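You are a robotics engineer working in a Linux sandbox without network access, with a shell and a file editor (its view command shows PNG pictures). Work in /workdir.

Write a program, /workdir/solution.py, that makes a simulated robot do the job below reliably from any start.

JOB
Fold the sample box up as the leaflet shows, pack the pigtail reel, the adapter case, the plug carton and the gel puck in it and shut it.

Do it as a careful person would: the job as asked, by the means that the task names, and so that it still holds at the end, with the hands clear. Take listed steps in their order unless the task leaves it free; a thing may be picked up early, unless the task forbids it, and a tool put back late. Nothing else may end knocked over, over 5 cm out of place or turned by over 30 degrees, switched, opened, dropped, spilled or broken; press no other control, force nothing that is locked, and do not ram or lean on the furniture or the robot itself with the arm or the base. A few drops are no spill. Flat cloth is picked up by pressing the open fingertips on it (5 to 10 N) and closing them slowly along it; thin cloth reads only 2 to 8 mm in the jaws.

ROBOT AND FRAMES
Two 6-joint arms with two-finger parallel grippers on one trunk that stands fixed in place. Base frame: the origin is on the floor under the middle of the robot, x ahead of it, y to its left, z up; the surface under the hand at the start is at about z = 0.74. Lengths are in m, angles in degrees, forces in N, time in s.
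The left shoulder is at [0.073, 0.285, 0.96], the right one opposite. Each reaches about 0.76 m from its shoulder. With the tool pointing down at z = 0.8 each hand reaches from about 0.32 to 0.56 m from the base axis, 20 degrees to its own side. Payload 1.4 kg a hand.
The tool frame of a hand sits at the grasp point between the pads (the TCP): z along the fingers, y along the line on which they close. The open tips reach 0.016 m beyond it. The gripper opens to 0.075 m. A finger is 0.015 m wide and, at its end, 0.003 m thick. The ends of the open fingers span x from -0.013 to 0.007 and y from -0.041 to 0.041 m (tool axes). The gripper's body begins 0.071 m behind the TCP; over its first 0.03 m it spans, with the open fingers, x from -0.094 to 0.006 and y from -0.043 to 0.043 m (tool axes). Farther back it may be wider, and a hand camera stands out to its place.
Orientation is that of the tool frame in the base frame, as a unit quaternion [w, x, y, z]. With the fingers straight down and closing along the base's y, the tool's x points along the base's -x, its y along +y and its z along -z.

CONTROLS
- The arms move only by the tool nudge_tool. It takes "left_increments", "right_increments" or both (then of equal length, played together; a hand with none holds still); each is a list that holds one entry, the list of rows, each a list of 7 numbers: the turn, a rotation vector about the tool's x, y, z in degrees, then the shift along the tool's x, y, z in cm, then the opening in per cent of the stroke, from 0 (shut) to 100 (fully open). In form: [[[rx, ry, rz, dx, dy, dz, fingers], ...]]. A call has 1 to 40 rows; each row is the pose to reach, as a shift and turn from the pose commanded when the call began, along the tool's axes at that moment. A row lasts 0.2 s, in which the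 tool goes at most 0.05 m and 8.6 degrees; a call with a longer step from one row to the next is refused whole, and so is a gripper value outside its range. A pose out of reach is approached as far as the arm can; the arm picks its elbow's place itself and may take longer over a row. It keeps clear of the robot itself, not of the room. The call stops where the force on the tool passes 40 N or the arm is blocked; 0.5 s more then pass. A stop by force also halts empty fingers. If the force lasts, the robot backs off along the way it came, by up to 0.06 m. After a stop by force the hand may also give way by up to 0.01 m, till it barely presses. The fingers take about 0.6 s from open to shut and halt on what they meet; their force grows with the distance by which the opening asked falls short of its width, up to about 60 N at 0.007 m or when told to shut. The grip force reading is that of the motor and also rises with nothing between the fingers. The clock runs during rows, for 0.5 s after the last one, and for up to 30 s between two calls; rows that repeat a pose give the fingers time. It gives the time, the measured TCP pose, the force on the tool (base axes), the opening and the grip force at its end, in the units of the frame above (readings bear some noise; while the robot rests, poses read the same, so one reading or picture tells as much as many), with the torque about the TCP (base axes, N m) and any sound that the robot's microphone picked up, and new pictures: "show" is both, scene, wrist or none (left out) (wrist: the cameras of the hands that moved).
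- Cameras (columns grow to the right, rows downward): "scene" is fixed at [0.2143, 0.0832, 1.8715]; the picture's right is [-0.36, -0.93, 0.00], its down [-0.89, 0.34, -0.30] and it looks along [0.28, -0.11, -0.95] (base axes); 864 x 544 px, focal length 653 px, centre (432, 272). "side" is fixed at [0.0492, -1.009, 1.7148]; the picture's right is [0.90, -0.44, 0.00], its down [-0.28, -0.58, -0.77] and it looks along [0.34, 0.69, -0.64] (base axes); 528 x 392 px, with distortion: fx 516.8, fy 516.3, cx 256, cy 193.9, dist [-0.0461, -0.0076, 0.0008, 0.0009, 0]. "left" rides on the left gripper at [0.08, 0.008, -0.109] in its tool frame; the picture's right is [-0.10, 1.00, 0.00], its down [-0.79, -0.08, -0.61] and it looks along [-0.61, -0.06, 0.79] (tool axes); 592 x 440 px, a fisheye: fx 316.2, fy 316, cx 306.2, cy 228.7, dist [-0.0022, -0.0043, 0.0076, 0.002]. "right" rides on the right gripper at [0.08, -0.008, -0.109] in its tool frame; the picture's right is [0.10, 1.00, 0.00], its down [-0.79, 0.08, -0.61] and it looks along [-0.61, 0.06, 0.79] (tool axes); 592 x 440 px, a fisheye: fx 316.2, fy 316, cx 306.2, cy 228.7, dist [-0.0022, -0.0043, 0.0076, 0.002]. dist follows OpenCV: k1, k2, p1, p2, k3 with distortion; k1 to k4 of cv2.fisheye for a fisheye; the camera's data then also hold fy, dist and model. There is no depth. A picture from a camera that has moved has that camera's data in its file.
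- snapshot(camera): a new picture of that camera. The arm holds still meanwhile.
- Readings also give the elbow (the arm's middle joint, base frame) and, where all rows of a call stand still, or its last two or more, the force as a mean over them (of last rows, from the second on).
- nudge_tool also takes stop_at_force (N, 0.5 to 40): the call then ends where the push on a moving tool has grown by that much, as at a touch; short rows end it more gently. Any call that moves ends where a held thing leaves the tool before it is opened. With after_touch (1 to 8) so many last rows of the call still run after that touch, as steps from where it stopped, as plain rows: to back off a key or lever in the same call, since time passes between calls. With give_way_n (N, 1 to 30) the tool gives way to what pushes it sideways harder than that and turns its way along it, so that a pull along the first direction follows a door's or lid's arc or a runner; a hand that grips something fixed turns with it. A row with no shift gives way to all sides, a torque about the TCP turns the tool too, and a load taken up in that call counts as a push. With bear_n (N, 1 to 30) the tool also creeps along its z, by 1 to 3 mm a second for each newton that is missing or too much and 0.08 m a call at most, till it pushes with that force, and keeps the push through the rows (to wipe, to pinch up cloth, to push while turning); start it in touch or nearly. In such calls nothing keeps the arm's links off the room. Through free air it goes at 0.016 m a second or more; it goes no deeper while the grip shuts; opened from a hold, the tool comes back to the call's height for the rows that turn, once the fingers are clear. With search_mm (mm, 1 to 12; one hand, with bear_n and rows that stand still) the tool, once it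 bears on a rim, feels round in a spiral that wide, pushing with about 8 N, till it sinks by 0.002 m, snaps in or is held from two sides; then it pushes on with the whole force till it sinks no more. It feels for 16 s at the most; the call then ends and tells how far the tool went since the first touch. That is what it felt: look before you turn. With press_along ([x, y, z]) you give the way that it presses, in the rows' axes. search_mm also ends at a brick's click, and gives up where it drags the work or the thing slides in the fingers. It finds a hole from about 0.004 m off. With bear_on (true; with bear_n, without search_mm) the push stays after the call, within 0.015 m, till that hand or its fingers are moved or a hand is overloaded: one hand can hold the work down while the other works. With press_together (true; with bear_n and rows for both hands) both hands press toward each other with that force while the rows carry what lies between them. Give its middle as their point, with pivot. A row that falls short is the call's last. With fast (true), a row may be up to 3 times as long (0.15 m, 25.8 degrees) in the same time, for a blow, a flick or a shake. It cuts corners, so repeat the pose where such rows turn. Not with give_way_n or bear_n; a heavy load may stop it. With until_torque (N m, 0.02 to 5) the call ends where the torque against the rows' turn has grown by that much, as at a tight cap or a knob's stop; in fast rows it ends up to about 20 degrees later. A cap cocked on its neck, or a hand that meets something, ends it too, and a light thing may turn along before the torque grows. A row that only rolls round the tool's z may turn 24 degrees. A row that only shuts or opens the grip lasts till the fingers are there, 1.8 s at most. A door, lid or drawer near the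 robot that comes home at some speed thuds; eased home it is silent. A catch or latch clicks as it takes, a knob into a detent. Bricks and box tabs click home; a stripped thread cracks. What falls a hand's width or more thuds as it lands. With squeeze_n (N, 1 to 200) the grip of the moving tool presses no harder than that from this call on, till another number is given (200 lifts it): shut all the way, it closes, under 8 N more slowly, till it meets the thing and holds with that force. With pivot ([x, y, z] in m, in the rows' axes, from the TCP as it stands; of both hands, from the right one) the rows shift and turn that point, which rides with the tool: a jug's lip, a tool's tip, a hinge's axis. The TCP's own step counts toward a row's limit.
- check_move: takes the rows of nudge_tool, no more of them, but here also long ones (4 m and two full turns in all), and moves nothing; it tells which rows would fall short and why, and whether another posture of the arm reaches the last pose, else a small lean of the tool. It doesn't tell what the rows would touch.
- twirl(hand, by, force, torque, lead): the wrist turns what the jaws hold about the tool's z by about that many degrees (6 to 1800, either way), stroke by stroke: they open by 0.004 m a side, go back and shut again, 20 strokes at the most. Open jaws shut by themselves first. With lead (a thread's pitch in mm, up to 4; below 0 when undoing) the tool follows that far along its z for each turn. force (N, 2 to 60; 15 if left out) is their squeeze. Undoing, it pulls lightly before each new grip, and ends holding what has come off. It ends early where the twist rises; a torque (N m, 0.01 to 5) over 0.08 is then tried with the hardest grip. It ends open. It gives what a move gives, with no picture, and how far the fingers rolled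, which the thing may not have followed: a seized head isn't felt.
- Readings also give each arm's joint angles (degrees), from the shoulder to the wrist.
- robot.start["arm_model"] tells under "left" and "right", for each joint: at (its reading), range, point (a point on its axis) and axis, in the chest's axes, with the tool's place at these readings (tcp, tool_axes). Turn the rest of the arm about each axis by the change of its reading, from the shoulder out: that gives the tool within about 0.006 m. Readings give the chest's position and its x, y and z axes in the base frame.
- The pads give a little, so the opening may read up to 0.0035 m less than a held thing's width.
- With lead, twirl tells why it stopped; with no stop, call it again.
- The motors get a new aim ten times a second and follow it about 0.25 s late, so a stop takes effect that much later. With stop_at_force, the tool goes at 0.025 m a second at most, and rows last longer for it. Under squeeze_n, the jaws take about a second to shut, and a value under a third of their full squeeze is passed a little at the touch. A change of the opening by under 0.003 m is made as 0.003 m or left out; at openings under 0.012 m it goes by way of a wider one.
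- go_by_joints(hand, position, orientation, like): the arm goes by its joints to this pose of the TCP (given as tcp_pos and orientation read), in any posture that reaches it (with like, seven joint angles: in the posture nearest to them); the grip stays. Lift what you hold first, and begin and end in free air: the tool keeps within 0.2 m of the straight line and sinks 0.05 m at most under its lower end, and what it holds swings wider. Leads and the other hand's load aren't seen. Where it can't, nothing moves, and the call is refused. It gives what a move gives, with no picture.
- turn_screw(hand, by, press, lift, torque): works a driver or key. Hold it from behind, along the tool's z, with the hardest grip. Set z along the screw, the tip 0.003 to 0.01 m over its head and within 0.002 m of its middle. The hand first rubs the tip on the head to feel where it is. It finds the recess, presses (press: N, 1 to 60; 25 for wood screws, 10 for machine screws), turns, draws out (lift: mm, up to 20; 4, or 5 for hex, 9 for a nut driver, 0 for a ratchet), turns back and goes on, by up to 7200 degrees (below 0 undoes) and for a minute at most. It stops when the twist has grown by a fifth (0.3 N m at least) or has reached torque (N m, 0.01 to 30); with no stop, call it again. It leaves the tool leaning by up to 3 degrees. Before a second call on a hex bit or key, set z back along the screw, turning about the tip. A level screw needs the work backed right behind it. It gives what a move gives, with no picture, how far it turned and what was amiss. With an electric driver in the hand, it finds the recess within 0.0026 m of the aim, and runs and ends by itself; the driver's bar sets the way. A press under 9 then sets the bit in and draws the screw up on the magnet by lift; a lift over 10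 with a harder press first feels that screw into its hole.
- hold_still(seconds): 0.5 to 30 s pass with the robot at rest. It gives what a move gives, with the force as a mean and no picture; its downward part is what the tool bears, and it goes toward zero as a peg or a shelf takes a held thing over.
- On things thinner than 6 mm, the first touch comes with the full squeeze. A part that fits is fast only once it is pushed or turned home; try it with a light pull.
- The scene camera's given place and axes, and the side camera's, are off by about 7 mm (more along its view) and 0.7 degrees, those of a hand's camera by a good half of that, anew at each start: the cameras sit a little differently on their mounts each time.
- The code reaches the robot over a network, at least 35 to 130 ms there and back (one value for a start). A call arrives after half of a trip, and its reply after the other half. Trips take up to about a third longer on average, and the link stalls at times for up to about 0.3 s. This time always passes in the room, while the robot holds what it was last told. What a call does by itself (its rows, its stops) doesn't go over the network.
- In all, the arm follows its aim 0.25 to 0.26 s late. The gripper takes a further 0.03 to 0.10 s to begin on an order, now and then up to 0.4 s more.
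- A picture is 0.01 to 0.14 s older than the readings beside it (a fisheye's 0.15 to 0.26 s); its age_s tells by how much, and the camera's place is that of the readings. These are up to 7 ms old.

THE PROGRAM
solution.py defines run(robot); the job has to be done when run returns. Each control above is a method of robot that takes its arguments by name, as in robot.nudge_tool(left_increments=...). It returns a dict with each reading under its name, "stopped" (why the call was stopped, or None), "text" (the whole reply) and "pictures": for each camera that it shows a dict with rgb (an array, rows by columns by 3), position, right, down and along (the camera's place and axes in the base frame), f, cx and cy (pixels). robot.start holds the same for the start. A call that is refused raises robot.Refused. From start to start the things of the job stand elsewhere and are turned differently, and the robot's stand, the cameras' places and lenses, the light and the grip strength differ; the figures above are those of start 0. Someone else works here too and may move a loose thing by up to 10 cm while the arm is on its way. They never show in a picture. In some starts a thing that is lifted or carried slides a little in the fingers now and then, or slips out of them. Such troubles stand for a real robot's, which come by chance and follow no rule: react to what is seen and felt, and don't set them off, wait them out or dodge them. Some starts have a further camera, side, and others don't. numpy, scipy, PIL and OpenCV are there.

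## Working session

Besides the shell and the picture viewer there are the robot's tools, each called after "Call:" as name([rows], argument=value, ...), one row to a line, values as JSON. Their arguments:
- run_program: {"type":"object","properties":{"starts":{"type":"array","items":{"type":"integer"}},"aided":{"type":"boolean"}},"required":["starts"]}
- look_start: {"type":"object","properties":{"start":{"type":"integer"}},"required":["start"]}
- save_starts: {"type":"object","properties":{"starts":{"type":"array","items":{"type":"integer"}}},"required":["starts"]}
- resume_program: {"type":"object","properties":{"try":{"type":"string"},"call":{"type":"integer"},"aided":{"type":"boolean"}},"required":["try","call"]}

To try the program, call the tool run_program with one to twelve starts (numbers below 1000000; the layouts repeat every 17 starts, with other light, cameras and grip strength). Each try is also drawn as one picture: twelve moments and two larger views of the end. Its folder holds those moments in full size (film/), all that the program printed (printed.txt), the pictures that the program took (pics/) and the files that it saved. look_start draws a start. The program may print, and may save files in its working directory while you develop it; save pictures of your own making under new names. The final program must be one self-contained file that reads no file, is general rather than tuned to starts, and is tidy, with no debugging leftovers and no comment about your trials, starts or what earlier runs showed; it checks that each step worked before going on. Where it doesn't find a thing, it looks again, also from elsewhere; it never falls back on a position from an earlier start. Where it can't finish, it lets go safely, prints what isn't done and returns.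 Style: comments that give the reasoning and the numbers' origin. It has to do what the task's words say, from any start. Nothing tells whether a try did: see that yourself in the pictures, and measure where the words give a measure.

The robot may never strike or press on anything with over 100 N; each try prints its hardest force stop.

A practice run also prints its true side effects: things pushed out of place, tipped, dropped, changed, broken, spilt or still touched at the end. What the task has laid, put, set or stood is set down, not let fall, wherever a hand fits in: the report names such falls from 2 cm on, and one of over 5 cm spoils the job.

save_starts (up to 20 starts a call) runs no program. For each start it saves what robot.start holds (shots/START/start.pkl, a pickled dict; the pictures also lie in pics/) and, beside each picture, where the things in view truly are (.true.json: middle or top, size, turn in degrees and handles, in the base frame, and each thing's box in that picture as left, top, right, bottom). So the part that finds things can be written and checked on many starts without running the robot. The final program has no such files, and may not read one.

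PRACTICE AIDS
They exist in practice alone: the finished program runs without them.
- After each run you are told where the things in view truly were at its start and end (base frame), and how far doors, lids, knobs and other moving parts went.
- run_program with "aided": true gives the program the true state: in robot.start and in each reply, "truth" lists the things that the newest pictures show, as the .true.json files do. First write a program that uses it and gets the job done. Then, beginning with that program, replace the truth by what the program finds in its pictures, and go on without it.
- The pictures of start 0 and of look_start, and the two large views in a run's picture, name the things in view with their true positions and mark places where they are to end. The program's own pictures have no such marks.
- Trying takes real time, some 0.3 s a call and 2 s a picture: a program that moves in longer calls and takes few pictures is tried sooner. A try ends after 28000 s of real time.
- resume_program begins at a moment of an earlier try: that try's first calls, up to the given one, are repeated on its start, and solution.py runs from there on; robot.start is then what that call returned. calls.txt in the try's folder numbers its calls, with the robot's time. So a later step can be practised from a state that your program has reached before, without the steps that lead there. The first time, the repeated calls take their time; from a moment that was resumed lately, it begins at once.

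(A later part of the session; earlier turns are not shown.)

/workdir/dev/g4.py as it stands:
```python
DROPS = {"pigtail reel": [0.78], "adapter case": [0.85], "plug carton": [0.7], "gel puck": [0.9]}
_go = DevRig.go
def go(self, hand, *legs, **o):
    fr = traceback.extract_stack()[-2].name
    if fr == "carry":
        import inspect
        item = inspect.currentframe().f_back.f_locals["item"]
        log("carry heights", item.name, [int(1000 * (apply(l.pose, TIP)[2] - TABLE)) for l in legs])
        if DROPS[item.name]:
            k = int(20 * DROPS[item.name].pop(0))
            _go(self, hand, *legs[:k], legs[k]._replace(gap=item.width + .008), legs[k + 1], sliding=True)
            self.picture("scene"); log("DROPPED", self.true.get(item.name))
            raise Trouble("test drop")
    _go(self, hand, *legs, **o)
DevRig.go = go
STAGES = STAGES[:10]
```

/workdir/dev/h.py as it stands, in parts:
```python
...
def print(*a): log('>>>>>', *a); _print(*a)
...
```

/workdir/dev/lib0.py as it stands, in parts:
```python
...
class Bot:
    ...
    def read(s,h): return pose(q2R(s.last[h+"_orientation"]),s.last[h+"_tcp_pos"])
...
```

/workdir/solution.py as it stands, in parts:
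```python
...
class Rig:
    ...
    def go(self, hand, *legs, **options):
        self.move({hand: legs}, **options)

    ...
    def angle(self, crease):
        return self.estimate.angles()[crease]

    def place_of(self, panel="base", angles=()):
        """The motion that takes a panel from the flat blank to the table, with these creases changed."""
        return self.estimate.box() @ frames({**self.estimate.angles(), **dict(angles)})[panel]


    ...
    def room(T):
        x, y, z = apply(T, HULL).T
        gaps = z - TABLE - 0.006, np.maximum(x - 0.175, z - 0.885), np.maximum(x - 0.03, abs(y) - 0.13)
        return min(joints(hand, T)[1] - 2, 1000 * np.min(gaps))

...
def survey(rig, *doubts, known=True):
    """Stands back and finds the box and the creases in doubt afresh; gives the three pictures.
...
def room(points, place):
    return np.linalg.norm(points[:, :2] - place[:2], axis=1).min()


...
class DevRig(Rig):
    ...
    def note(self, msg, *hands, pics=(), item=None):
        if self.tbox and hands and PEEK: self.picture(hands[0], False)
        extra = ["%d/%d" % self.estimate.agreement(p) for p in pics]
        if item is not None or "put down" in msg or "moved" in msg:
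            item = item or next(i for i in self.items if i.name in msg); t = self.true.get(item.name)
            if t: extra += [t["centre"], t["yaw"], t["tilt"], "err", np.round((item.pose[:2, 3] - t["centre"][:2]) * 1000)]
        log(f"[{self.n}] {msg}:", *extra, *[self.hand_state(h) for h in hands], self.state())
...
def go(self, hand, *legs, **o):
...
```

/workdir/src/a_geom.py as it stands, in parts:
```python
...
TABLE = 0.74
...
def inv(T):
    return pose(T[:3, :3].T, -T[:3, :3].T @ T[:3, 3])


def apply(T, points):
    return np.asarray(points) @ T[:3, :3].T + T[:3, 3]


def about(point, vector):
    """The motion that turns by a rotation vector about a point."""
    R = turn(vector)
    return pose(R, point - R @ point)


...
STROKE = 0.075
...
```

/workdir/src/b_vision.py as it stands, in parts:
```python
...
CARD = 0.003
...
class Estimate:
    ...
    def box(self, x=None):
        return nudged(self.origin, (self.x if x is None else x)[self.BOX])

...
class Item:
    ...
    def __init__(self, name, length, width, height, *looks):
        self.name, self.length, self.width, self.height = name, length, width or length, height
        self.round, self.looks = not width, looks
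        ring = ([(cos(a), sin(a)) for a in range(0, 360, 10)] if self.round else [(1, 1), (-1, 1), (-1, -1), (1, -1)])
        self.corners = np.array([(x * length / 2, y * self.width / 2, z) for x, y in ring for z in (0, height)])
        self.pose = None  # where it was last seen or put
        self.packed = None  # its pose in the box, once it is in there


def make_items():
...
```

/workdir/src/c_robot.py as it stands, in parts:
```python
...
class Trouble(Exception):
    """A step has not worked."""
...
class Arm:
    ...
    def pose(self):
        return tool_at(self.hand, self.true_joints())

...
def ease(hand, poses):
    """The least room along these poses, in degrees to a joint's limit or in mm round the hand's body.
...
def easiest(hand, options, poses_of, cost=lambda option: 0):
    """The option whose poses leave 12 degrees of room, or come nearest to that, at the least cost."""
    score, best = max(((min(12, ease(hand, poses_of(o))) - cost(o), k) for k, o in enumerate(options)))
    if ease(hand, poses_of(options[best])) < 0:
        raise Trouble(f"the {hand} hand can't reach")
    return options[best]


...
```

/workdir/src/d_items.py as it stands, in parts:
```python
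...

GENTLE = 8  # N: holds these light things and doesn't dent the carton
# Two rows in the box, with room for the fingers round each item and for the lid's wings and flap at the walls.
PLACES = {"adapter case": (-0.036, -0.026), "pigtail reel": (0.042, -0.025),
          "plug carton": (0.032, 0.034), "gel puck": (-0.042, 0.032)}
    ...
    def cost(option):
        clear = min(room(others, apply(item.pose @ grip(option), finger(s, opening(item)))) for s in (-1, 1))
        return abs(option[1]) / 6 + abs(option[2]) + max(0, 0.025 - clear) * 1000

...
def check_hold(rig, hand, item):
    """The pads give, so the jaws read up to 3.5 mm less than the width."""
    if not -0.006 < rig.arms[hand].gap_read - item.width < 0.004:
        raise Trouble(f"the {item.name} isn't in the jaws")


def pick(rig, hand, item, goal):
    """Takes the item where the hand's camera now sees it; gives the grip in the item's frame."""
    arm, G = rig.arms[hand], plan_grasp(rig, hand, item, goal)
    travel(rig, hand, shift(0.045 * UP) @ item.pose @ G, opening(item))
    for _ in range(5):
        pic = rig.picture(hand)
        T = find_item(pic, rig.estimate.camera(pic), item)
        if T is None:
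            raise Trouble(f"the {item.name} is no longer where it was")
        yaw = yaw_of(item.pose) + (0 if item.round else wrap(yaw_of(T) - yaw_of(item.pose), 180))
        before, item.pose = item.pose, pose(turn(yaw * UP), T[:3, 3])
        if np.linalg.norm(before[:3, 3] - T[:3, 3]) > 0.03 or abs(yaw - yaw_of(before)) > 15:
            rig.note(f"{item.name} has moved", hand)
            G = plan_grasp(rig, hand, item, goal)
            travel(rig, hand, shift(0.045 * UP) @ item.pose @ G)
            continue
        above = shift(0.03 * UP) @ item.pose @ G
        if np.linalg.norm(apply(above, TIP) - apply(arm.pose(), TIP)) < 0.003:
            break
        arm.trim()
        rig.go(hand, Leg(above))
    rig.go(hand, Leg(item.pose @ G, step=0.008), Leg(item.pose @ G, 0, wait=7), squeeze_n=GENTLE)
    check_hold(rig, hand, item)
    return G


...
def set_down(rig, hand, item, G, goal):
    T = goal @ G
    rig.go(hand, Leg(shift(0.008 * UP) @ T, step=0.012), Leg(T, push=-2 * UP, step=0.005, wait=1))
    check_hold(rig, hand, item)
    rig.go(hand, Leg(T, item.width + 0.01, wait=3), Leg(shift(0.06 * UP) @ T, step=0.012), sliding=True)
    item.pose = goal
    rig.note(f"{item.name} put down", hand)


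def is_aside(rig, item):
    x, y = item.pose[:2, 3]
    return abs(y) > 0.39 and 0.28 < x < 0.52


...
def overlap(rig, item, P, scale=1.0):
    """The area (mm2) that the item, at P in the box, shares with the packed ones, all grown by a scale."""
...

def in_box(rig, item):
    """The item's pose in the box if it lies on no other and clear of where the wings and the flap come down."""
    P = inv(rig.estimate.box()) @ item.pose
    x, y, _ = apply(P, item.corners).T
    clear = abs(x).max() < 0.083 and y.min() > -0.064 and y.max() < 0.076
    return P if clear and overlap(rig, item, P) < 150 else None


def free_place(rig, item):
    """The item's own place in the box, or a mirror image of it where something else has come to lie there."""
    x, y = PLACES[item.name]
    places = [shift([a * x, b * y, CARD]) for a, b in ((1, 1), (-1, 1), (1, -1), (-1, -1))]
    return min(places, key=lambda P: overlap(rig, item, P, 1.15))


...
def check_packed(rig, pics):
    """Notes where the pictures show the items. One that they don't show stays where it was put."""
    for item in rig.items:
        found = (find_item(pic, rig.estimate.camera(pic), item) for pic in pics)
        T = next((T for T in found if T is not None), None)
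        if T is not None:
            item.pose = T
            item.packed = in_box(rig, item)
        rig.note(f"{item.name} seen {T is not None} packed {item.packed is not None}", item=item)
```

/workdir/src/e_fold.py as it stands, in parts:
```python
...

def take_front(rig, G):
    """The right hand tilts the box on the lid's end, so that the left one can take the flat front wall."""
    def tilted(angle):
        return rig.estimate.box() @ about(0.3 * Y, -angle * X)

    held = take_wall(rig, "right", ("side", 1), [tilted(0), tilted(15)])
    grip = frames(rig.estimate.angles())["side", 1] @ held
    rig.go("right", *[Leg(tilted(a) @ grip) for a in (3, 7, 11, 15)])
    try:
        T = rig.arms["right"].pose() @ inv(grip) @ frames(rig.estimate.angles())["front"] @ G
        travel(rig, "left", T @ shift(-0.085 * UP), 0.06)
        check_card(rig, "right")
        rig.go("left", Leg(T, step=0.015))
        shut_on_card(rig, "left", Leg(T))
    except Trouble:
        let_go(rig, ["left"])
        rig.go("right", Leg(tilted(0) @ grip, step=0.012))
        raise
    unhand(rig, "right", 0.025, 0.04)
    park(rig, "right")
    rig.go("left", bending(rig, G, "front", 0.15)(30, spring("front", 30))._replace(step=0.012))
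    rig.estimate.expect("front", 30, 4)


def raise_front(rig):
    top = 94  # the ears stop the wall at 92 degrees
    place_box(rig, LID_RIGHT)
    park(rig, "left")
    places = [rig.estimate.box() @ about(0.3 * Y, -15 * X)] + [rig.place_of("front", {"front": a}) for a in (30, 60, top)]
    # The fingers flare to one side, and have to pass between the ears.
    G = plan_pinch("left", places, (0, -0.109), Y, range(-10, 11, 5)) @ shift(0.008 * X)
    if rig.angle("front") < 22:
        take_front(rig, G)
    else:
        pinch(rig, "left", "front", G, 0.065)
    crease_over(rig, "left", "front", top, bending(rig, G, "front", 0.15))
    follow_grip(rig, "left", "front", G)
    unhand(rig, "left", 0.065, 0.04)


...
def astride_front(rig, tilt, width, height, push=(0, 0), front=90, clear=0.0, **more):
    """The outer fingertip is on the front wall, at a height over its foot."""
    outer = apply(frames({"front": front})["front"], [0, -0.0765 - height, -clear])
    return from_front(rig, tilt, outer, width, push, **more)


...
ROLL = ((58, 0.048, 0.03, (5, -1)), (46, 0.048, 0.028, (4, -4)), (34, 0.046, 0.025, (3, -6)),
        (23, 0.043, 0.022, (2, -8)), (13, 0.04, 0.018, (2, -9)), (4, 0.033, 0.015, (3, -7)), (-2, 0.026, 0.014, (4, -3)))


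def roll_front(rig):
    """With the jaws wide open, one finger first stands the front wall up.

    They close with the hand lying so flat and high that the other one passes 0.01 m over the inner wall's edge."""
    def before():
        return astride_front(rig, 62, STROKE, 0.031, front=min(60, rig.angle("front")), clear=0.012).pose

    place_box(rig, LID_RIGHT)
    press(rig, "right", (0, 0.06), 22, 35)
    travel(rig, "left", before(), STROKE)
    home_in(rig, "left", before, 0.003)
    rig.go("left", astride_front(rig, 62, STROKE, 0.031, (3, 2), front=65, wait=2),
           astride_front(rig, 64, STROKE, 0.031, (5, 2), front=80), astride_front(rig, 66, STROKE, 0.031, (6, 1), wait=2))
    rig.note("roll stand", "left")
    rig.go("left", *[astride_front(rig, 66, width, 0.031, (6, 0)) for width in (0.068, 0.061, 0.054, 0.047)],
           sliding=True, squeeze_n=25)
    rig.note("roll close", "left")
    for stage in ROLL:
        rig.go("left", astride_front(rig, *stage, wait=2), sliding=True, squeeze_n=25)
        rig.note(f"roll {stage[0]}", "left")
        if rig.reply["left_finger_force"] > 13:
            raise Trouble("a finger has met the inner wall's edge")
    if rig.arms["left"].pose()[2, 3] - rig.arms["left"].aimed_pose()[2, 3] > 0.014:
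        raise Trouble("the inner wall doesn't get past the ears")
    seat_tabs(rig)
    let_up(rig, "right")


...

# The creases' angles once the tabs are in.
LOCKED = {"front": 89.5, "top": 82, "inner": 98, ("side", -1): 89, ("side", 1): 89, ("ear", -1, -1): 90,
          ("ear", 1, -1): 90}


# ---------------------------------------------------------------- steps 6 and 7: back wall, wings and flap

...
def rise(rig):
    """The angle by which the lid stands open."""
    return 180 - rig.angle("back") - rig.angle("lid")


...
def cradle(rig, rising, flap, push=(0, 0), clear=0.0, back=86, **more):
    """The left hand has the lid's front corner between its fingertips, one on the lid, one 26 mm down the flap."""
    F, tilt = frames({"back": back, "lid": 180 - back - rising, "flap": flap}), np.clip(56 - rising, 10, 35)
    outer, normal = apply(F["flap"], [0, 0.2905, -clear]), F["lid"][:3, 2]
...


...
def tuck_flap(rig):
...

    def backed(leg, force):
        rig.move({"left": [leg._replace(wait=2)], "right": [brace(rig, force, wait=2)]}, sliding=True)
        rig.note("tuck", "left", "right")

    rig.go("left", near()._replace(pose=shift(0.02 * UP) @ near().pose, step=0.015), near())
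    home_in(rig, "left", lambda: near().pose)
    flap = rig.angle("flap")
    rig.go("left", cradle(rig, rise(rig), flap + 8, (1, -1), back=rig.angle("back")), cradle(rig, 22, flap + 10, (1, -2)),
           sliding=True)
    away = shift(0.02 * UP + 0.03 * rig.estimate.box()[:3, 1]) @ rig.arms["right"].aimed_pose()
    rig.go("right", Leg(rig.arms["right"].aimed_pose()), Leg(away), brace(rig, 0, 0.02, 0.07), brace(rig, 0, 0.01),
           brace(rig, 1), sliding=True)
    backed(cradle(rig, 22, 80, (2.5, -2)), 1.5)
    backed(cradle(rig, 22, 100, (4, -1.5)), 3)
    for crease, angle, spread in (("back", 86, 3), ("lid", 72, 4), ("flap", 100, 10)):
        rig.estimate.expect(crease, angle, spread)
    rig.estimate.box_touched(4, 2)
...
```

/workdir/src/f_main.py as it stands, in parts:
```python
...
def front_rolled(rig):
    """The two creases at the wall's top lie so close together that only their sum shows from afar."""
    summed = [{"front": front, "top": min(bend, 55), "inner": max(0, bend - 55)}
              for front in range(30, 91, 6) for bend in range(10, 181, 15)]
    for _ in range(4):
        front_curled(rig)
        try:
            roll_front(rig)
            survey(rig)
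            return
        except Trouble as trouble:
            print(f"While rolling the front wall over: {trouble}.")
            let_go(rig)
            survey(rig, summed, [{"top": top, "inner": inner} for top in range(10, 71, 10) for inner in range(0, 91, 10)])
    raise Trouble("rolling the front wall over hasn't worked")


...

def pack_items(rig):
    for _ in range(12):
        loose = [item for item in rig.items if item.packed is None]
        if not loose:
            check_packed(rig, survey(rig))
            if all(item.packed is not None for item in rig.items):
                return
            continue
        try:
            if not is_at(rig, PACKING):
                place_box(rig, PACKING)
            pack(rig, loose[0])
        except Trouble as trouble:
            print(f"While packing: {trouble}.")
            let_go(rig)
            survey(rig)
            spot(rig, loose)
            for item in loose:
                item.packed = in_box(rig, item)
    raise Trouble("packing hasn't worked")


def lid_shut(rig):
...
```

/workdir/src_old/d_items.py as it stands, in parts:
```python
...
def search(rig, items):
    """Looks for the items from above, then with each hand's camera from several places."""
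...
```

View /workdir/pics/m.png

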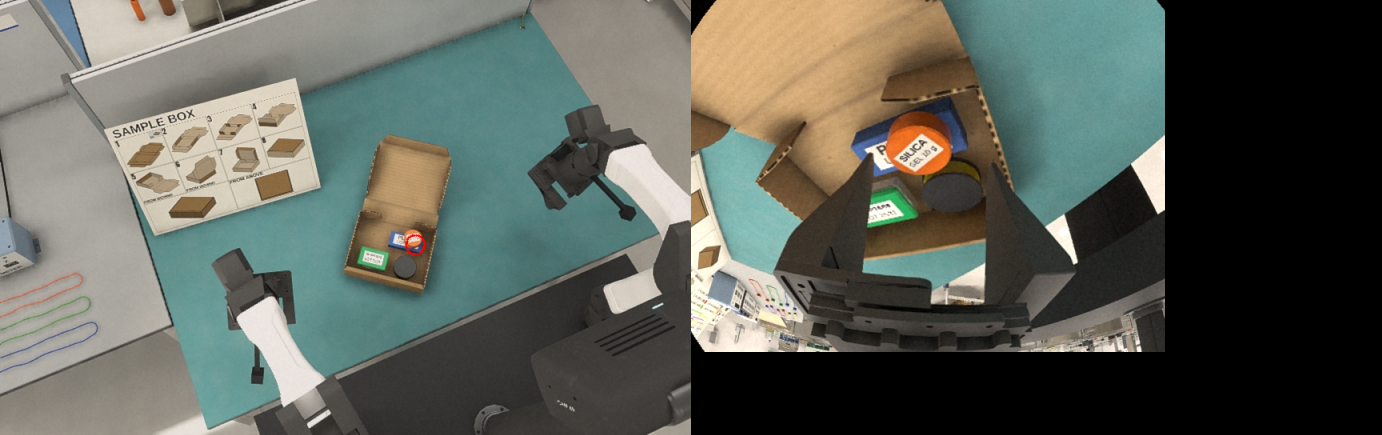

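```bash
cd /workdir && python3 - <<'E'
p='src/d_items.py'; s=open(p).read()
a=s.index("def in_box("); b=s.index("def free_place(")
s=s[:a]+'''def judge(rig, item):
    """Counts an item as packed if it lies on no other one, and clear of where the wings and the flap come down."""
    P, item.packed = inv(rig.estimate.box()) @ item.pose, None
    x, y, _ = apply(P, item.corners).T
    if overlap(rig, item, P) > 150:
        item.pose[2, 3] = STACKED
    elif abs(x).max() < 0.083 and y.min() > -0.064 and y.max() < 0.076:
        item.packed = P


'''+s[b:]
s=s.replace('''GENTLE = 8  # N: holds these light things and doesn't dent the carton
''','''GENTLE = 8  # N: holds these light things and doesn't dent the carton
STACKED = TABLE + CARD + 0.02  # the level of an item that has slipped and fallen on a packed one
''')
s=s.replace('''        if T is None:
            raise Trouble(f"the {item.name} is no longer where it was")
''','''        if T is None and item.pose[2, 3] == STACKED:
            break  # its outline doesn't show against the one beneath, so the view from above has to do
        if T is None:
            raise Trouble(f"the {item.name} is no longer where it was")
''')
s=s.replace('''    for item in rig.items:
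        found = (find_item''','''    for item in reversed(rig.items):
        found = (find_item''')
s=s.replace("            item.packed = in_box(rig, item)\n","            judge(rig, item)\n")
s=s.replace('''    """Notes where the pictures show the items. One that they don't show stays where it was put."""''','''    """Judges the items that the pictures show, the last packed first, since that one would lie on top."""''')
open(p,'w').write(s)
p='src/f_main.py'; s=open(p).read()
s=s.replace("                item.packed = in_box(rig, item)\n","                judge(rig, item)\n")
s=s.replace('''def pack_items(rig):
    for _ in range(12):''','''def pack_items(rig):
    for _ in range(16):''')
open(p,'w').write(s)
E
grep -n "in_box" src/*.py; sed -i 's/^DROPS = .*/DROPS = {"pigtail reel": [0.9], "adapter case": [0.75], "plug carton": [0.85], "gel puck": [0.85, 0.9]}/; s/^STAGES = .*//' dev/g4.py; ./mk g4
```

```text
(no output)
```

Call:
resume_program(try="081_start15", call=548, aided=true)

```text
start 15: the program ran to its end; ended at 1229 s after 284 calls; force stops 0; side effects: wb gel was dropped, not set down; gel puck was let fall 5 cm into its place; picture: runs/084_start15/film.png
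truly, at the start (base frame, m): sample box middle [0.439, -0.009, 0.741], turned -107.0 degrees; pigtail reel middle [0.535, 0.178, 0.75], turned 21.0 degrees; sample box inside top [0.441, -0.009, 0.743], turned -107.0 degrees; adapter case middle [0.479, -0.255, 0.75], turned -163.0 degrees; plug carton middle [0.419, 0.188, 0.749], turned -15.0 degrees; gel puck middle [0.347, -0.304, 0.749], turned 100.0 degrees; sample box right front ear middle [0.309, -0.089, 0.741], turned to -0.0 degrees (shut 90.0, open 0.0); sample box right side middle [0.406, -0.118, 0.741], turned to 0.0 degrees (shut 90.0, open 0.0); sample box front wall middle [0.344, 0.019, 0.741], turned to -0.0 degrees (shut 90.0, open 0.0); sample box wall top middle [0.319, 0.027, 0.741], turned to -0.0 degrees (shut 90.0, open 0.0); sample box inner wall middle [0.295, 0.034, 0.741], turned to 0.0 degrees (shut 90.0, open 0.0); sample box right back ear middle [0.501, -0.146, 0.741], turned to 0.0 degrees (shut 90.0, open 0.0); sample box back wall middle [0.534, -0.037, 0.741], turned to -0.0 degrees (shut 90.0, open 0.0); sample box left front ear middle [0.374, 0.129, 0.741], turned to -0.0 degrees (shut 90.0, open 0.0); sample box left side middle [0.472, 0.1, 0.741], turned to 0.0 degrees (shut 90.0, open 0.0); sample box right lid wing middle [0.597, -0.165, 0.741], turned to 0.0 degrees (shut 90.0, open 0.0)
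truly, at the end (base frame, m): sample box middle [0.416, 0.05, 0.741], turned -179.0 degrees; pigtail reel middle [0.375, 0.079, 0.753], turned 9.0 degrees; sample box inside top [0.416, 0.048, 0.743], turned -179.0 degrees; adapter case middle [0.447, 0.074, 0.753], turned -176.0 degrees; plug carton middle [0.384, 0.016, 0.752], turned 2.0 degrees; gel puck middle [0.448, 0.016, 0.752], turned 176.0 degrees; sample box wall top middle [0.414, 0.124, 0.787], turned to 81.8 degrees (shut 90.0, open 0.0); sample box front wall middle [0.414, 0.127, 0.764], turned to 89.4 degrees (shut 90.0, open 0.0); sample box inner wall middle [0.414, 0.12, 0.765], turned to 97.2 degrees (shut 90.0, open 0.0); sample box lid flap middle [0.414, 0.116, 0.762], turned to 85.7 degrees (shut 90.0, open 0.0); sample box right side middle [0.324, 0.048, 0.764], turned to 89.6 degrees (shut 90.0, open 0.0); sample box right lid wing middle [0.328, 0.044, 0.766], turned to 87.6 degrees (shut 90.0, open 0.0); sample box lid middle [0.416, 0.044, 0.783], turned to 94.2 degrees (shut 90.0, open 0.0); sample box right back ear middle [0.351, -0.024, 0.764], turned to 90.5 degrees (shut 90.0, open 0.0); sample box back wall middle [0.417, -0.027, 0.764], turned to 88.4 degrees (shut 90.0, open 0.0); sample box left side middle [0.507, 0.052, 0.764], turned to 89.6 degrees (shut 90.0, open 0.0)
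truly, parts that move: sample box right front ear turns from 90 (shut) to 0 (open) degrees: -0 at the start, -0 to 90.8 on the way, 89.6 at the end; sample box right side turns from 90 (shut) to 0 (open) degrees: 0 at the start, 0 to 89.6 on the way, 89.6 at the end; sample box front wall turns from 90 (shut) to 0 (open) degrees: -0 at the start, -0 to 90.5 on the way, 89.4 at the end; sample box wall top turns from 90 (shut) to 0 (open) degrees: -0 at the start, -0 to 82.7 on the way, 81.8 at the end; sample box inner wall turns from 90 (shut) to 0 (open) degrees: 0 at the start, 0 to 98.3 on the way, 97.2 at the end; sample box right back ear turns from 90 (shut) to 0 (open) degrees: 0 at the start, 0 to 91.5 on the way, 90.5 at the end; sample box back wall turns from 90 (shut) to 0 (open) degrees: -0 at the start, -0 to 90.6 on the way, 88.4 at the end; sample box left front ear turns from 90 (shut) to 0 (open) degrees: -0 at the start, -0 to 89.6 on the way, 89.6 at the end
While packing: test drop.
While packing: test drop.
While packing: test drop.
While packing: test drop.
While packing: test drop.
While packing: the pigtail reel isn't in the jaws.
```

```bash
cd /workdir && ./dl 44 | grep -v anchor
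```

```text
/workdir/runs/084_start15
DROPPED {'name': 'pigtail reel', 'centre': [0.378, 0.078, 0.77], 'yaw': 47.0, 'tilt': 90
>>>>> While packing: test drop.
[581] survey: 367/2 222/0 184/1 
[597] pigtail reel put down: [0.348, 0.01, 0.77] 52.0 90 err [18. -4.]
[602] adapter case has moved: [0.444, -0.419, 0.75] -179.0 0 err [ 8. -1.]
[610] !! stopped in row 10 (right hand): the held thing left the tool; the commanded pose is now the measured one ['stopped in row 10 (right hand): th
DROPPED {'name': 'adapter case', 'centre': [0.444, -0.419, 0.75], 'yaw': -179.0, 'tilt': 0
>>>>> While packing: test drop.
[621] survey: 367/2 220/0 194/2 
[628] adapter case has moved: [0.444, -0.419, 0.75] -179.0 0 err [ 8. -1.]
[645] adapter case put down: [0.398, 0.066, 0.753] -127.0 0 err [15.  2.]
DROPPED {'name': 'plug carton', 'centre': [0.4, 0.08, 0.772], 'yaw': -105.0, 'tilt': 0
>>>>> While packing: test drop.
[664] survey: 354/2 220/0 177/0 
[671] plug carton has moved: [0.4, 0.08, 0.772] -105.0 0 err [11. -1.]
[688] plug carton put down: [0.407, -0.021, 0.752] 53.0 0 err [12. -1.]
[693] gel puck has moved: [0.356, -0.423, 0.749] 125.0 0 err [ 7. -4.]
DROPPED {'name': 'gel puck', 'centre': [0.389, -0.043, 0.771], 'yaw': -110.0, 'tilt': 0
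>>>>> While packing: test drop.
[717] survey: 355/0 222/0 187/0 
DROPPED {'name': 'gel puck', 'centre': [0.446, 0.03, 0.752], 'yaw': -133.0, 'tilt': 0
>>>>> While packing: test drop.
[733] survey: 358/0 217/0 194/0 
[738] survey: 358/0 225/0 192/1 
[738] gel puck seen True packed True: [0.446, 0.03, 0.752] -133.0 0 err [14. -1.] 
[738] plug carton seen True packed True: [0.407, -0.021, 0.752] 53.0 0 err [11. -3.] 
[738] adapter case seen True packed True: [0.398, 0.066, 0.753] -127.0 0 err [14. -2.] 
[738] pigtail reel seen True packed False: [0.347, 0.011, 0.77] 52.0 90 err [ 45. -35.] 
>>>>> While packing: the pigtail reel isn't in the jaws.
[751] survey: 356/1 218/0 192/0 
[756] survey: 357/1 222/0 194/1 
[756] gel puck seen True packed True: [0.446, 0.03, 0.752] -133.0 0 err [14. -1.] 
[756] plug carton seen True packed True: [0.407, -0.021, 0.752] 53.0 0 err [11. -3.] 
[756] adapter case seen True packed True: [0.398, 0.066, 0.753] -127.0 0 err [14. -2.] 
[756] pigtail reel seen True packed True: [0.353, 0.011, 0.753] 61.0 180 err [11. -1.] 
=== mark pack_items call 757 t=1133
[766] pinched:
[774] lid up:
[777] lid 40:
[779] lid 50:
[781] lid 58:
[783] lid 65:
[801] tuck:
[803] tuck:
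```

```bash
cd /workdir && python3 - <<'E'
p='src/b_vision.py'; s=open(p).read()
s=s.replace('''        self.packed = None  # its pose in the box, once it is in there
''','''        self.packed = None  # its pose in the box, once it is in there
        self.lifted = False  # picked up, and not yet set down
''')
open(p,'w').write(s)
p='src/d_items.py'; s=open(p).read()
s=s.replace('''squeeze_n=GENTLE)
    check_hold(rig, hand, item)
    return G''','''squeeze_n=GENTLE)
    check_hold(rig, hand, item)
    item.lifted = True
    return G''')
s=s.replace("    item.pose = goal\n","    item.pose, item.lifted = goal, False\n")
open(p,'w').write(s)
p='src/f_main.py'; s=open(p).read()
s=s.replace('''            for item in loose:
                judge(rig, item)
''','''            for item in loose:
                judge(rig, item)
                if item.lifted:  # it has slipped, and is to be set down properly even if it fell into the box
                    item.packed, item.lifted = None, False
''')
open(p,'w').write(s)
E
sed -n '/^def pack_items/,/^def lid_shut/p' src/f_main.py; awk 'length>120{print FILENAME": "FNR": "length}' src/*.py
```

```text
def pack_items(rig):
    for _ in range(16):
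        loose = [item for item in rig.items if item.packed is None]
        if not loose:
            check_packed(rig, survey(rig))
            if all(item.packed is not None for item in rig.items):
                return
            continue
        try:
            if not is_at(rig, PACKING):
                place_box(rig, PACKING)
            pack(rig, loose[0])
        except Trouble as trouble:
            print(f"While packing: {trouble}.")
            let_go(rig)
            survey(rig)
            spot(rig, loose)
            for item in loose:
                judge(rig, item)
                if item.lifted:  # it has slipped, and is to be set down properly even if it fell into the box
                    item.packed, item.lifted = None, False
    raise Trouble("packing hasn't worked")


def lid_shut(rig):
src/e_fold.py: 433: 122
src/e_fold.py: 487: 121
src/e_fold.py: 502: 122
src/e_fold.py: 757: 122
src/f_main.py: 68: 122
```

```bash
cd /workdir && python3 -c "
from PIL import Image
import glob
im=Image.open(sorted(glob.glob('runs/081_start15/film/*'))[-1]); print(im.size)
"; ls runs/081_start15/film | tail -4; ls pics | head -40 | tr '\n' ' '
```

```text
(640, 400)
08_670s.png
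09_789s.png
10_935s.png
11_1045s.png
leaf.png m.png m0.png m1.png m2.png 
```

View /workdir/pics/leaf.png

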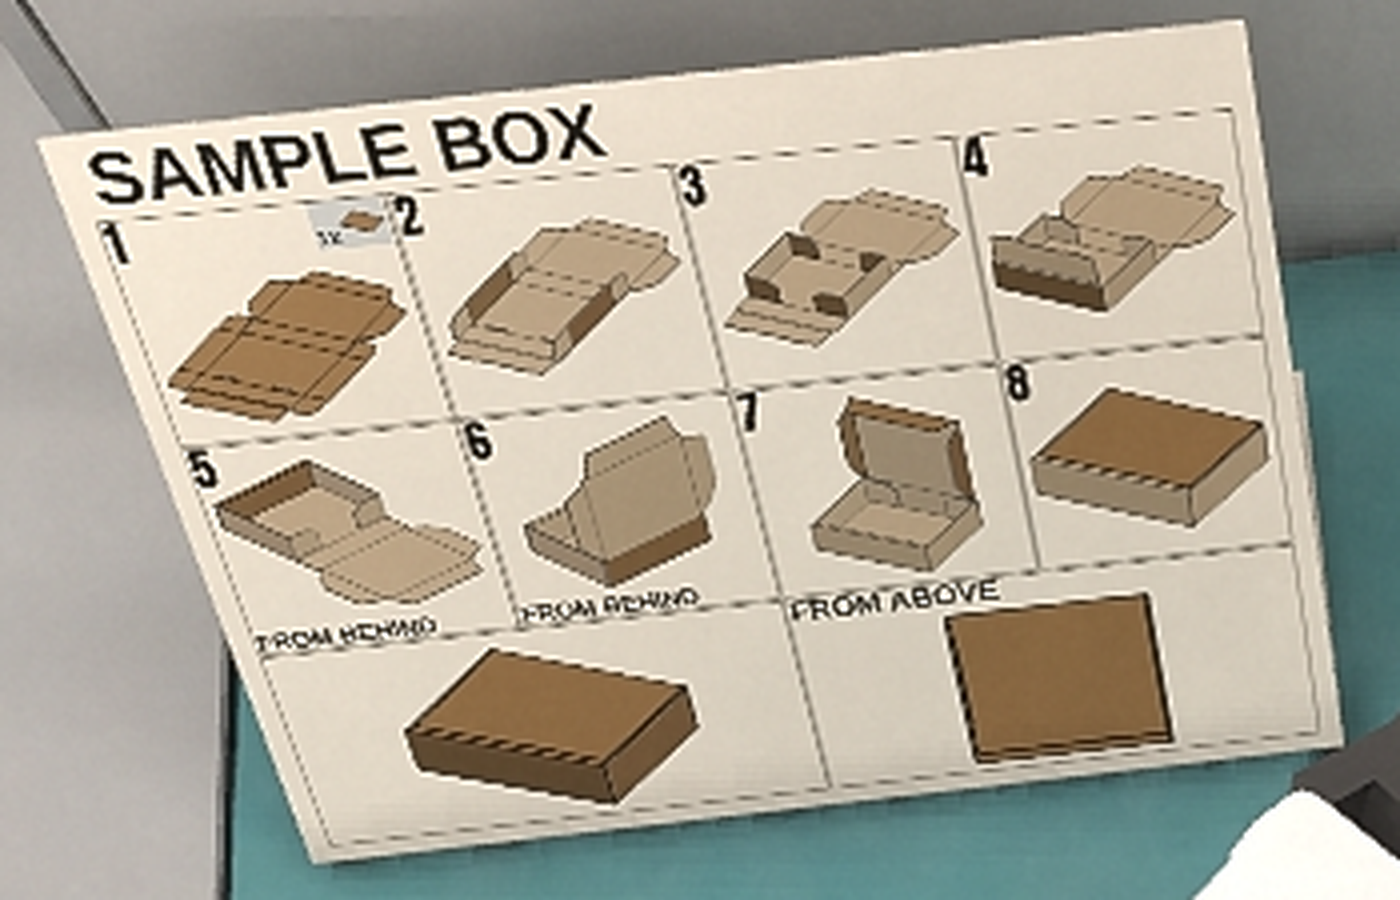

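View /workdir/runs/081_start15/film.png

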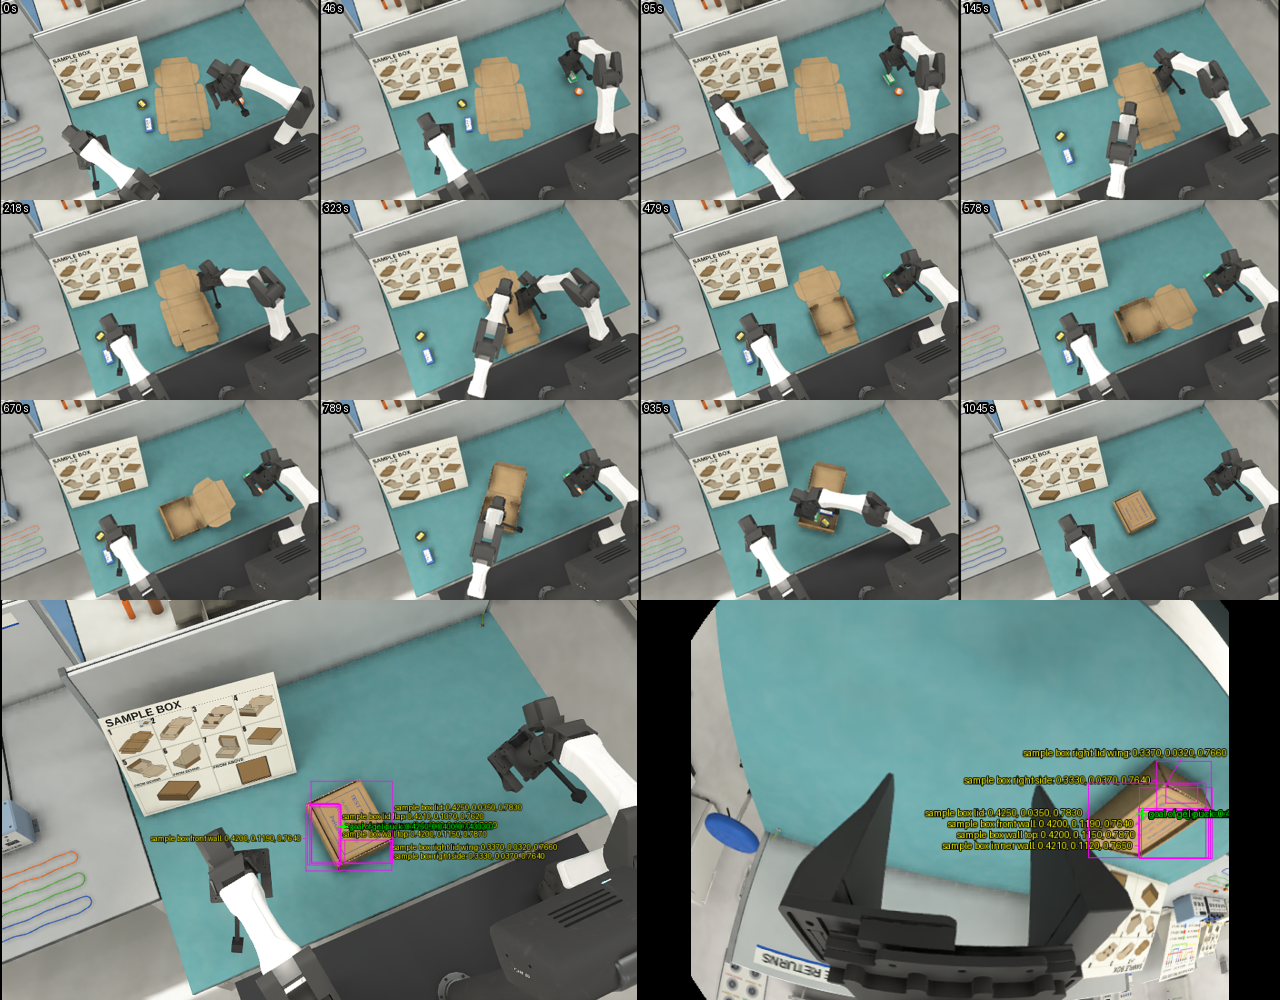

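```bash
cd /workdir && cat runs/0[6-8]*/log.txt | grep -o "!! stopped[^[]*" | sed -E 's/[0-9]+/N/g' | sort | uniq -c | sort -rn | cut -c1-200 | head; python3 - <<'E'
p='src/a_geom.py'; s=open(p).read()
s='''"""Folds the sample box as its leaflet shows, packs the four items into it and shuts it.

The items are first set aside to make room. Each crease is then bent well past its place, since the card springs
back, and the box is turned on the mat in between so that the wrists can follow. A Kalman filter fits the
outline of a jointed model of the box to every picture; it thereby also learns by how much the soft arms and
the cameras stand off their readings. Each step ends with a look from a distance, and is repeated if need be.
"""
'''+s
open(p,'w').write(s)
p='src/e_fold.py'; s=open(p).read()
s=s.replace('''    places = [rig.estimate.box() @ about(0.3 * Y, -15 * X)] + [rig.place_of("front", {"front": a}) for a in (30, 60, top)]
''','''    places = [rig.place_of("front", {"front": a}) for a in (30, 60, top)] + [tilted(rig, 15)]
''')
a=s.index("def take_front("); b=s.index("def raise_front(")
t=s[a:b].replace('''    def tilted(angle):
        return rig.estimate.box() @ about(0.3 * Y, -angle * X)

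''','').replace("tilted(","tilted(rig, ")
s=s[:a]+'''def tilted(rig, angle):
    """The box with its front lifted, resting on the end of the flat lid."""
    return rig.estimate.box() @ about(0.3 * Y, -angle * X)


'''+t.replace('"""The right hand tilts the box on the lid\'s end, so that the left one can take the flat front wall."""','"""The right hand tilts the box, so that the left one can take the flat front wall."""')+s[b:]
s=s.replace('''        (23, 0.043, 0.022, (2, -8)), (13, 0.04, 0.018, (2, -9)), (4, 0.033, 0.015, (3, -7)), (-2, 0.026, 0.014, (4, -3)))
''','''        (23, 0.043, 0.022, (2, -8)), (13, 0.04, 0.018, (2, -9)), (4, 0.033, 0.015, (3, -7)),
        (-2, 0.026, 0.014, (4, -3)))
# The creases' angles once the tabs are in, from where the slots lie.
LOCKED = {"front": 89.5, "top": 82, "inner": 98, ("side", -1): 89, ("side", 1): 89, ("ear", -1, -1): 90,
          ("ear", 1, -1): 90}
''')
s=s.replace('''# The creases' angles once the tabs are in.
LOCKED = {"front": 89.5, "top": 82, "inner": 98, ("side", -1): 89, ("side", 1): 89, ("ear", -1, -1): 90,
          ("ear", 1, -1): 90}


''','')
s=s.replace('''           astride_front(rig, 64, STROKE, 0.031, (5, 2), front=80), astride_front(rig, 66, STROKE, 0.031, (6, 1), wait=2))
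''','''           astride_front(rig, 64, STROKE, 0.031, (5, 2), front=80),
           astride_front(rig, 66, STROKE, 0.031, (6, 1), wait=2))
''')
s=s.replace('''        if rig.reply["left_finger_force"] > 13:
''','''        if rig.reply["left_finger_force"] > 13:  # twice what the creases take
''')
s=s.replace('''    rig.go("left", cradle(rig, rise(rig), flap + 8, (1, -1), back=rig.angle("back")), cradle(rig, 22, flap + 10, (1, -2)),
           sliding=True)''','''    rig.go("left", cradle(rig, rise(rig), flap + 8, (1, -1), back=rig.angle("back")),
           cradle(rig, 22, flap + 10, (1, -2)), sliding=True)''')
open(p,'w').write(s)
p='src/f_main.py'; s=open(p).read()
s=s.replace('''              for front in range(30, 91, 6) for bend in range(10, 181, 15)]
''','''              for front in range(30, 91, 6) for bend in range(10, 181, 15)]
    shared = [{"top": top, "inner": inner} for top in range(10, 71, 10) for inner in range(0, 91, 10)]
''').replace('''survey(rig, summed, [{"top": top, "inner": inner} for top in range(10, 71, 10) for inner in range(0, 91, 10)])''','survey(rig, summed, shared)')
open(p,'w').write(s)
E
cat > mkfinal <<'E'
#!/bin/bash
cd /workdir; cat src/[a-f]_*.py | grep -v 'rig\.note(\|self\.note(' > solution.py; python3 -m py_compile solution.py; cp solution.py final_copy.py
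awk 'length>120{print "long", FNR}' solution.py; wc -l solution.py
python3 - <<'P'
import ast,collections
src=open('/workdir/solution.py').read(); t=ast.parse(src)
loads=collections.Counter(n.id for n in ast.walk(t) if isinstance(n,ast.Name) and isinstance(n.ctx,ast.Load))
attrs=collections.Counter(n.attr for n in ast.walk(t) if isinstance(n,ast.Attribute) and isinstance(n.ctx,ast.Load))
for n in ast.walk(t):
    if isinstance(n,(ast.FunctionDef,ast.ClassDef)) and not loads[n.name] and not attrs[n.name] and n.name not in('run','__init__'): print('unused def',n.name)
    if isinstance(n,ast.Attribute) and isinstance(n.ctx,ast.Store) and not attrs[n.attr]: print('unused attr',n.attr)
    if isinstance(n,ast.FunctionDef):
        L={m.id for m in ast.walk(n) if isinstance(m,ast.Name) and isinstance(m.ctx,ast.Load)}
        S={m.id for m in ast.walk(n) if isinstance(m,ast.Name) and isinstance(m.ctx,ast.Store)}|{a.arg for a in n.args.args}
        for s in S-L-{'_','self'}: print('unused',s,'in',n.name)
for n in t.body:
    if isinstance(n,ast.Assign):
        for m in ast.walk(n.targets[0]):
            if isinstance(m,ast.Name) and not loads[m.id]: print('unused global',m.id)
    if isinstance(n,(ast.Import,ast.ImportFrom)):
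        for a in n.names:
            if not loads[a.asname or a.name]: print('unused import',a.name)
import builtins
D={n.name for n in ast.walk(t) if isinstance(n,(ast.FunctionDef,ast.ClassDef))}|{m.id for m in ast.walk(t) if isinstance(m,ast.Name) and isinstance(m.ctx,ast.Store)}|{a.arg for a in ast.walk(t) if isinstance(a,ast.arg)}|{a.asname or a.name for a in ast.walk(t) if isinstance(a,ast.alias)}|{h.name for h in ast.walk(t) if isinstance(h,ast.ExceptHandler)}
print('undefined',[k for k in loads if k not in D and not hasattr(builtins,k)])
P
E
chmod +x mkfinal; ./mkfinal; sed -n '/^def tilted/,/^def curl_front/p' solution.py
```

```text
     61 !! stopped in row N (left hand): the held thing left the tool; the commanded pose is now the measured one 
      6 !! stopped in row N (right hand): the held thing left the tool; the commanded pose is now the measured one 
      4 !! stopped in row N (left hand): the force on the tool passed its limit at N N (the readings are from after the stop); the commanded pose is now the measured one 
      1 !! stopped in row N (right hand): the force on the tool passed its limit at N N (the readings are from after the stop); the commanded pose is now the measured one 
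2182 solution.py
unused score in easiest
unused rig in is_aside
unused attr length
undefined []
def tilted(rig, angle):
    """The box with its front lifted, resting on the end of the flat lid."""
    return rig.estimate.box() @ about(0.3 * Y, -angle * X)


def take_front(rig, G):
    """The right hand tilts the box, so that the left one can take the flat front wall."""
    held = take_wall(rig, "right", ("side", 1), [tilted(rig, 0), tilted(rig, 15)])
    grip = frames(rig.estimate.angles())["side", 1] @ held
    rig.go("right", *[Leg(tilted(rig, a) @ grip) for a in (3, 7, 11, 15)])
    try:
        T = rig.arms["right"].pose() @ inv(grip) @ frames(rig.estimate.angles())["front"] @ G
        travel(rig, "left", T @ shift(-0.085 * UP), 0.06)
        check_card(rig, "right")
        rig.go("left", Leg(T, step=0.015))
        shut_on_card(rig, "left", Leg(T))
    except Trouble:
        let_go(rig, ["left"])
        rig.go("right", Leg(tilted(rig, 0) @ grip, step=0.012))
        raise
    unhand(rig, "right", 0.025, 0.04)
    park(rig, "right")
    rig.go("left", bending(rig, G, "front", 0.15)(30, spring("front", 30))._replace(step=0.012))
    rig.estimate.expect("front", 30, 4)


def raise_front(rig):
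    top = 94  # the ears stop the wall at 92 degrees
    place_box(rig, LID_RIGHT)
    park(rig, "left")
    places = [rig.place_of("front", {"front": a}) for a in (30, 60, top)] + [tilted(rig, 15)]
    # The fingers flare to one side, and have to pass between the ears.
    G = plan_pinch("left", places, (0, -0.109), Y, range(-10, 11, 5)) @ shift(0.008 * X)
    if rig.angle("front") < 22:
        take_front(rig, G)
    else:
        pinch(rig, "left", "front", G, 0.065)
    crease_over(rig, "left", "front", top, bending(rig, G, "front", 0.15))
    follow_grip(rig, "left", "front", G)
    unhand(rig, "left", 0.065, 0.04)


def curl_front(rig):
```

```bash
cd /workdir && python3 - <<'E'
p='src/c_robot.py'; s=open(p).read()
s=s.replace('''    score, best = max(((min(12, ease(hand, poses_of(o))) - cost(o), k) for k, o in enumerate(options)))
    if ease(hand, poses_of(options[best])) < 0:
        raise Trouble(f"the {hand} hand can't reach")
    return options[best]''','''    best = max(reversed(options), key=lambda option: min(12, ease(hand, poses_of(option))) - cost(option))
    if ease(hand, poses_of(best)) < 0:
        raise Trouble(f"the {hand} hand can't reach")
    return best''')
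s=s.replace('''done = min(int(re.search(r"row (\\d+)", reply["stopped"])[1]), count - 1)''','''done = min(done, count - 1, *map(int, re.findall(r"row (\\d+)", reply["stopped"])))''')
open(p,'w').write(s)
p='src/d_items.py'; s=open(p).read()
s=s.replace("def is_aside(rig, item):\n","def is_aside(item):\n    \"\"\"Beyond the blank's sweep, and where a hand reaches straight down.\"\"\"\n")
open(p,'w').write(s)
p='src/f_main.py'; s=open(p).read()
s=s.replace("is_aside(rig, item)","is_aside(item)")
open(p,'w').write(s)
p='src/b_vision.py'; s=open(p).read()
s=s.replace("self.name, self.length, self.width, self.height = name, length, width or length, height","self.name, self.width, self.height = name, width or length, height")
open(p,'w').write(s)
E
grep -n "done = min" src/c_robot.py; ./mkfinal
```

```text
155:                    done = min(done, count - 1, *map(int, re.findall(r"row (\d+)", reply["stopped"])))
2183 solution.py
undefined []
```

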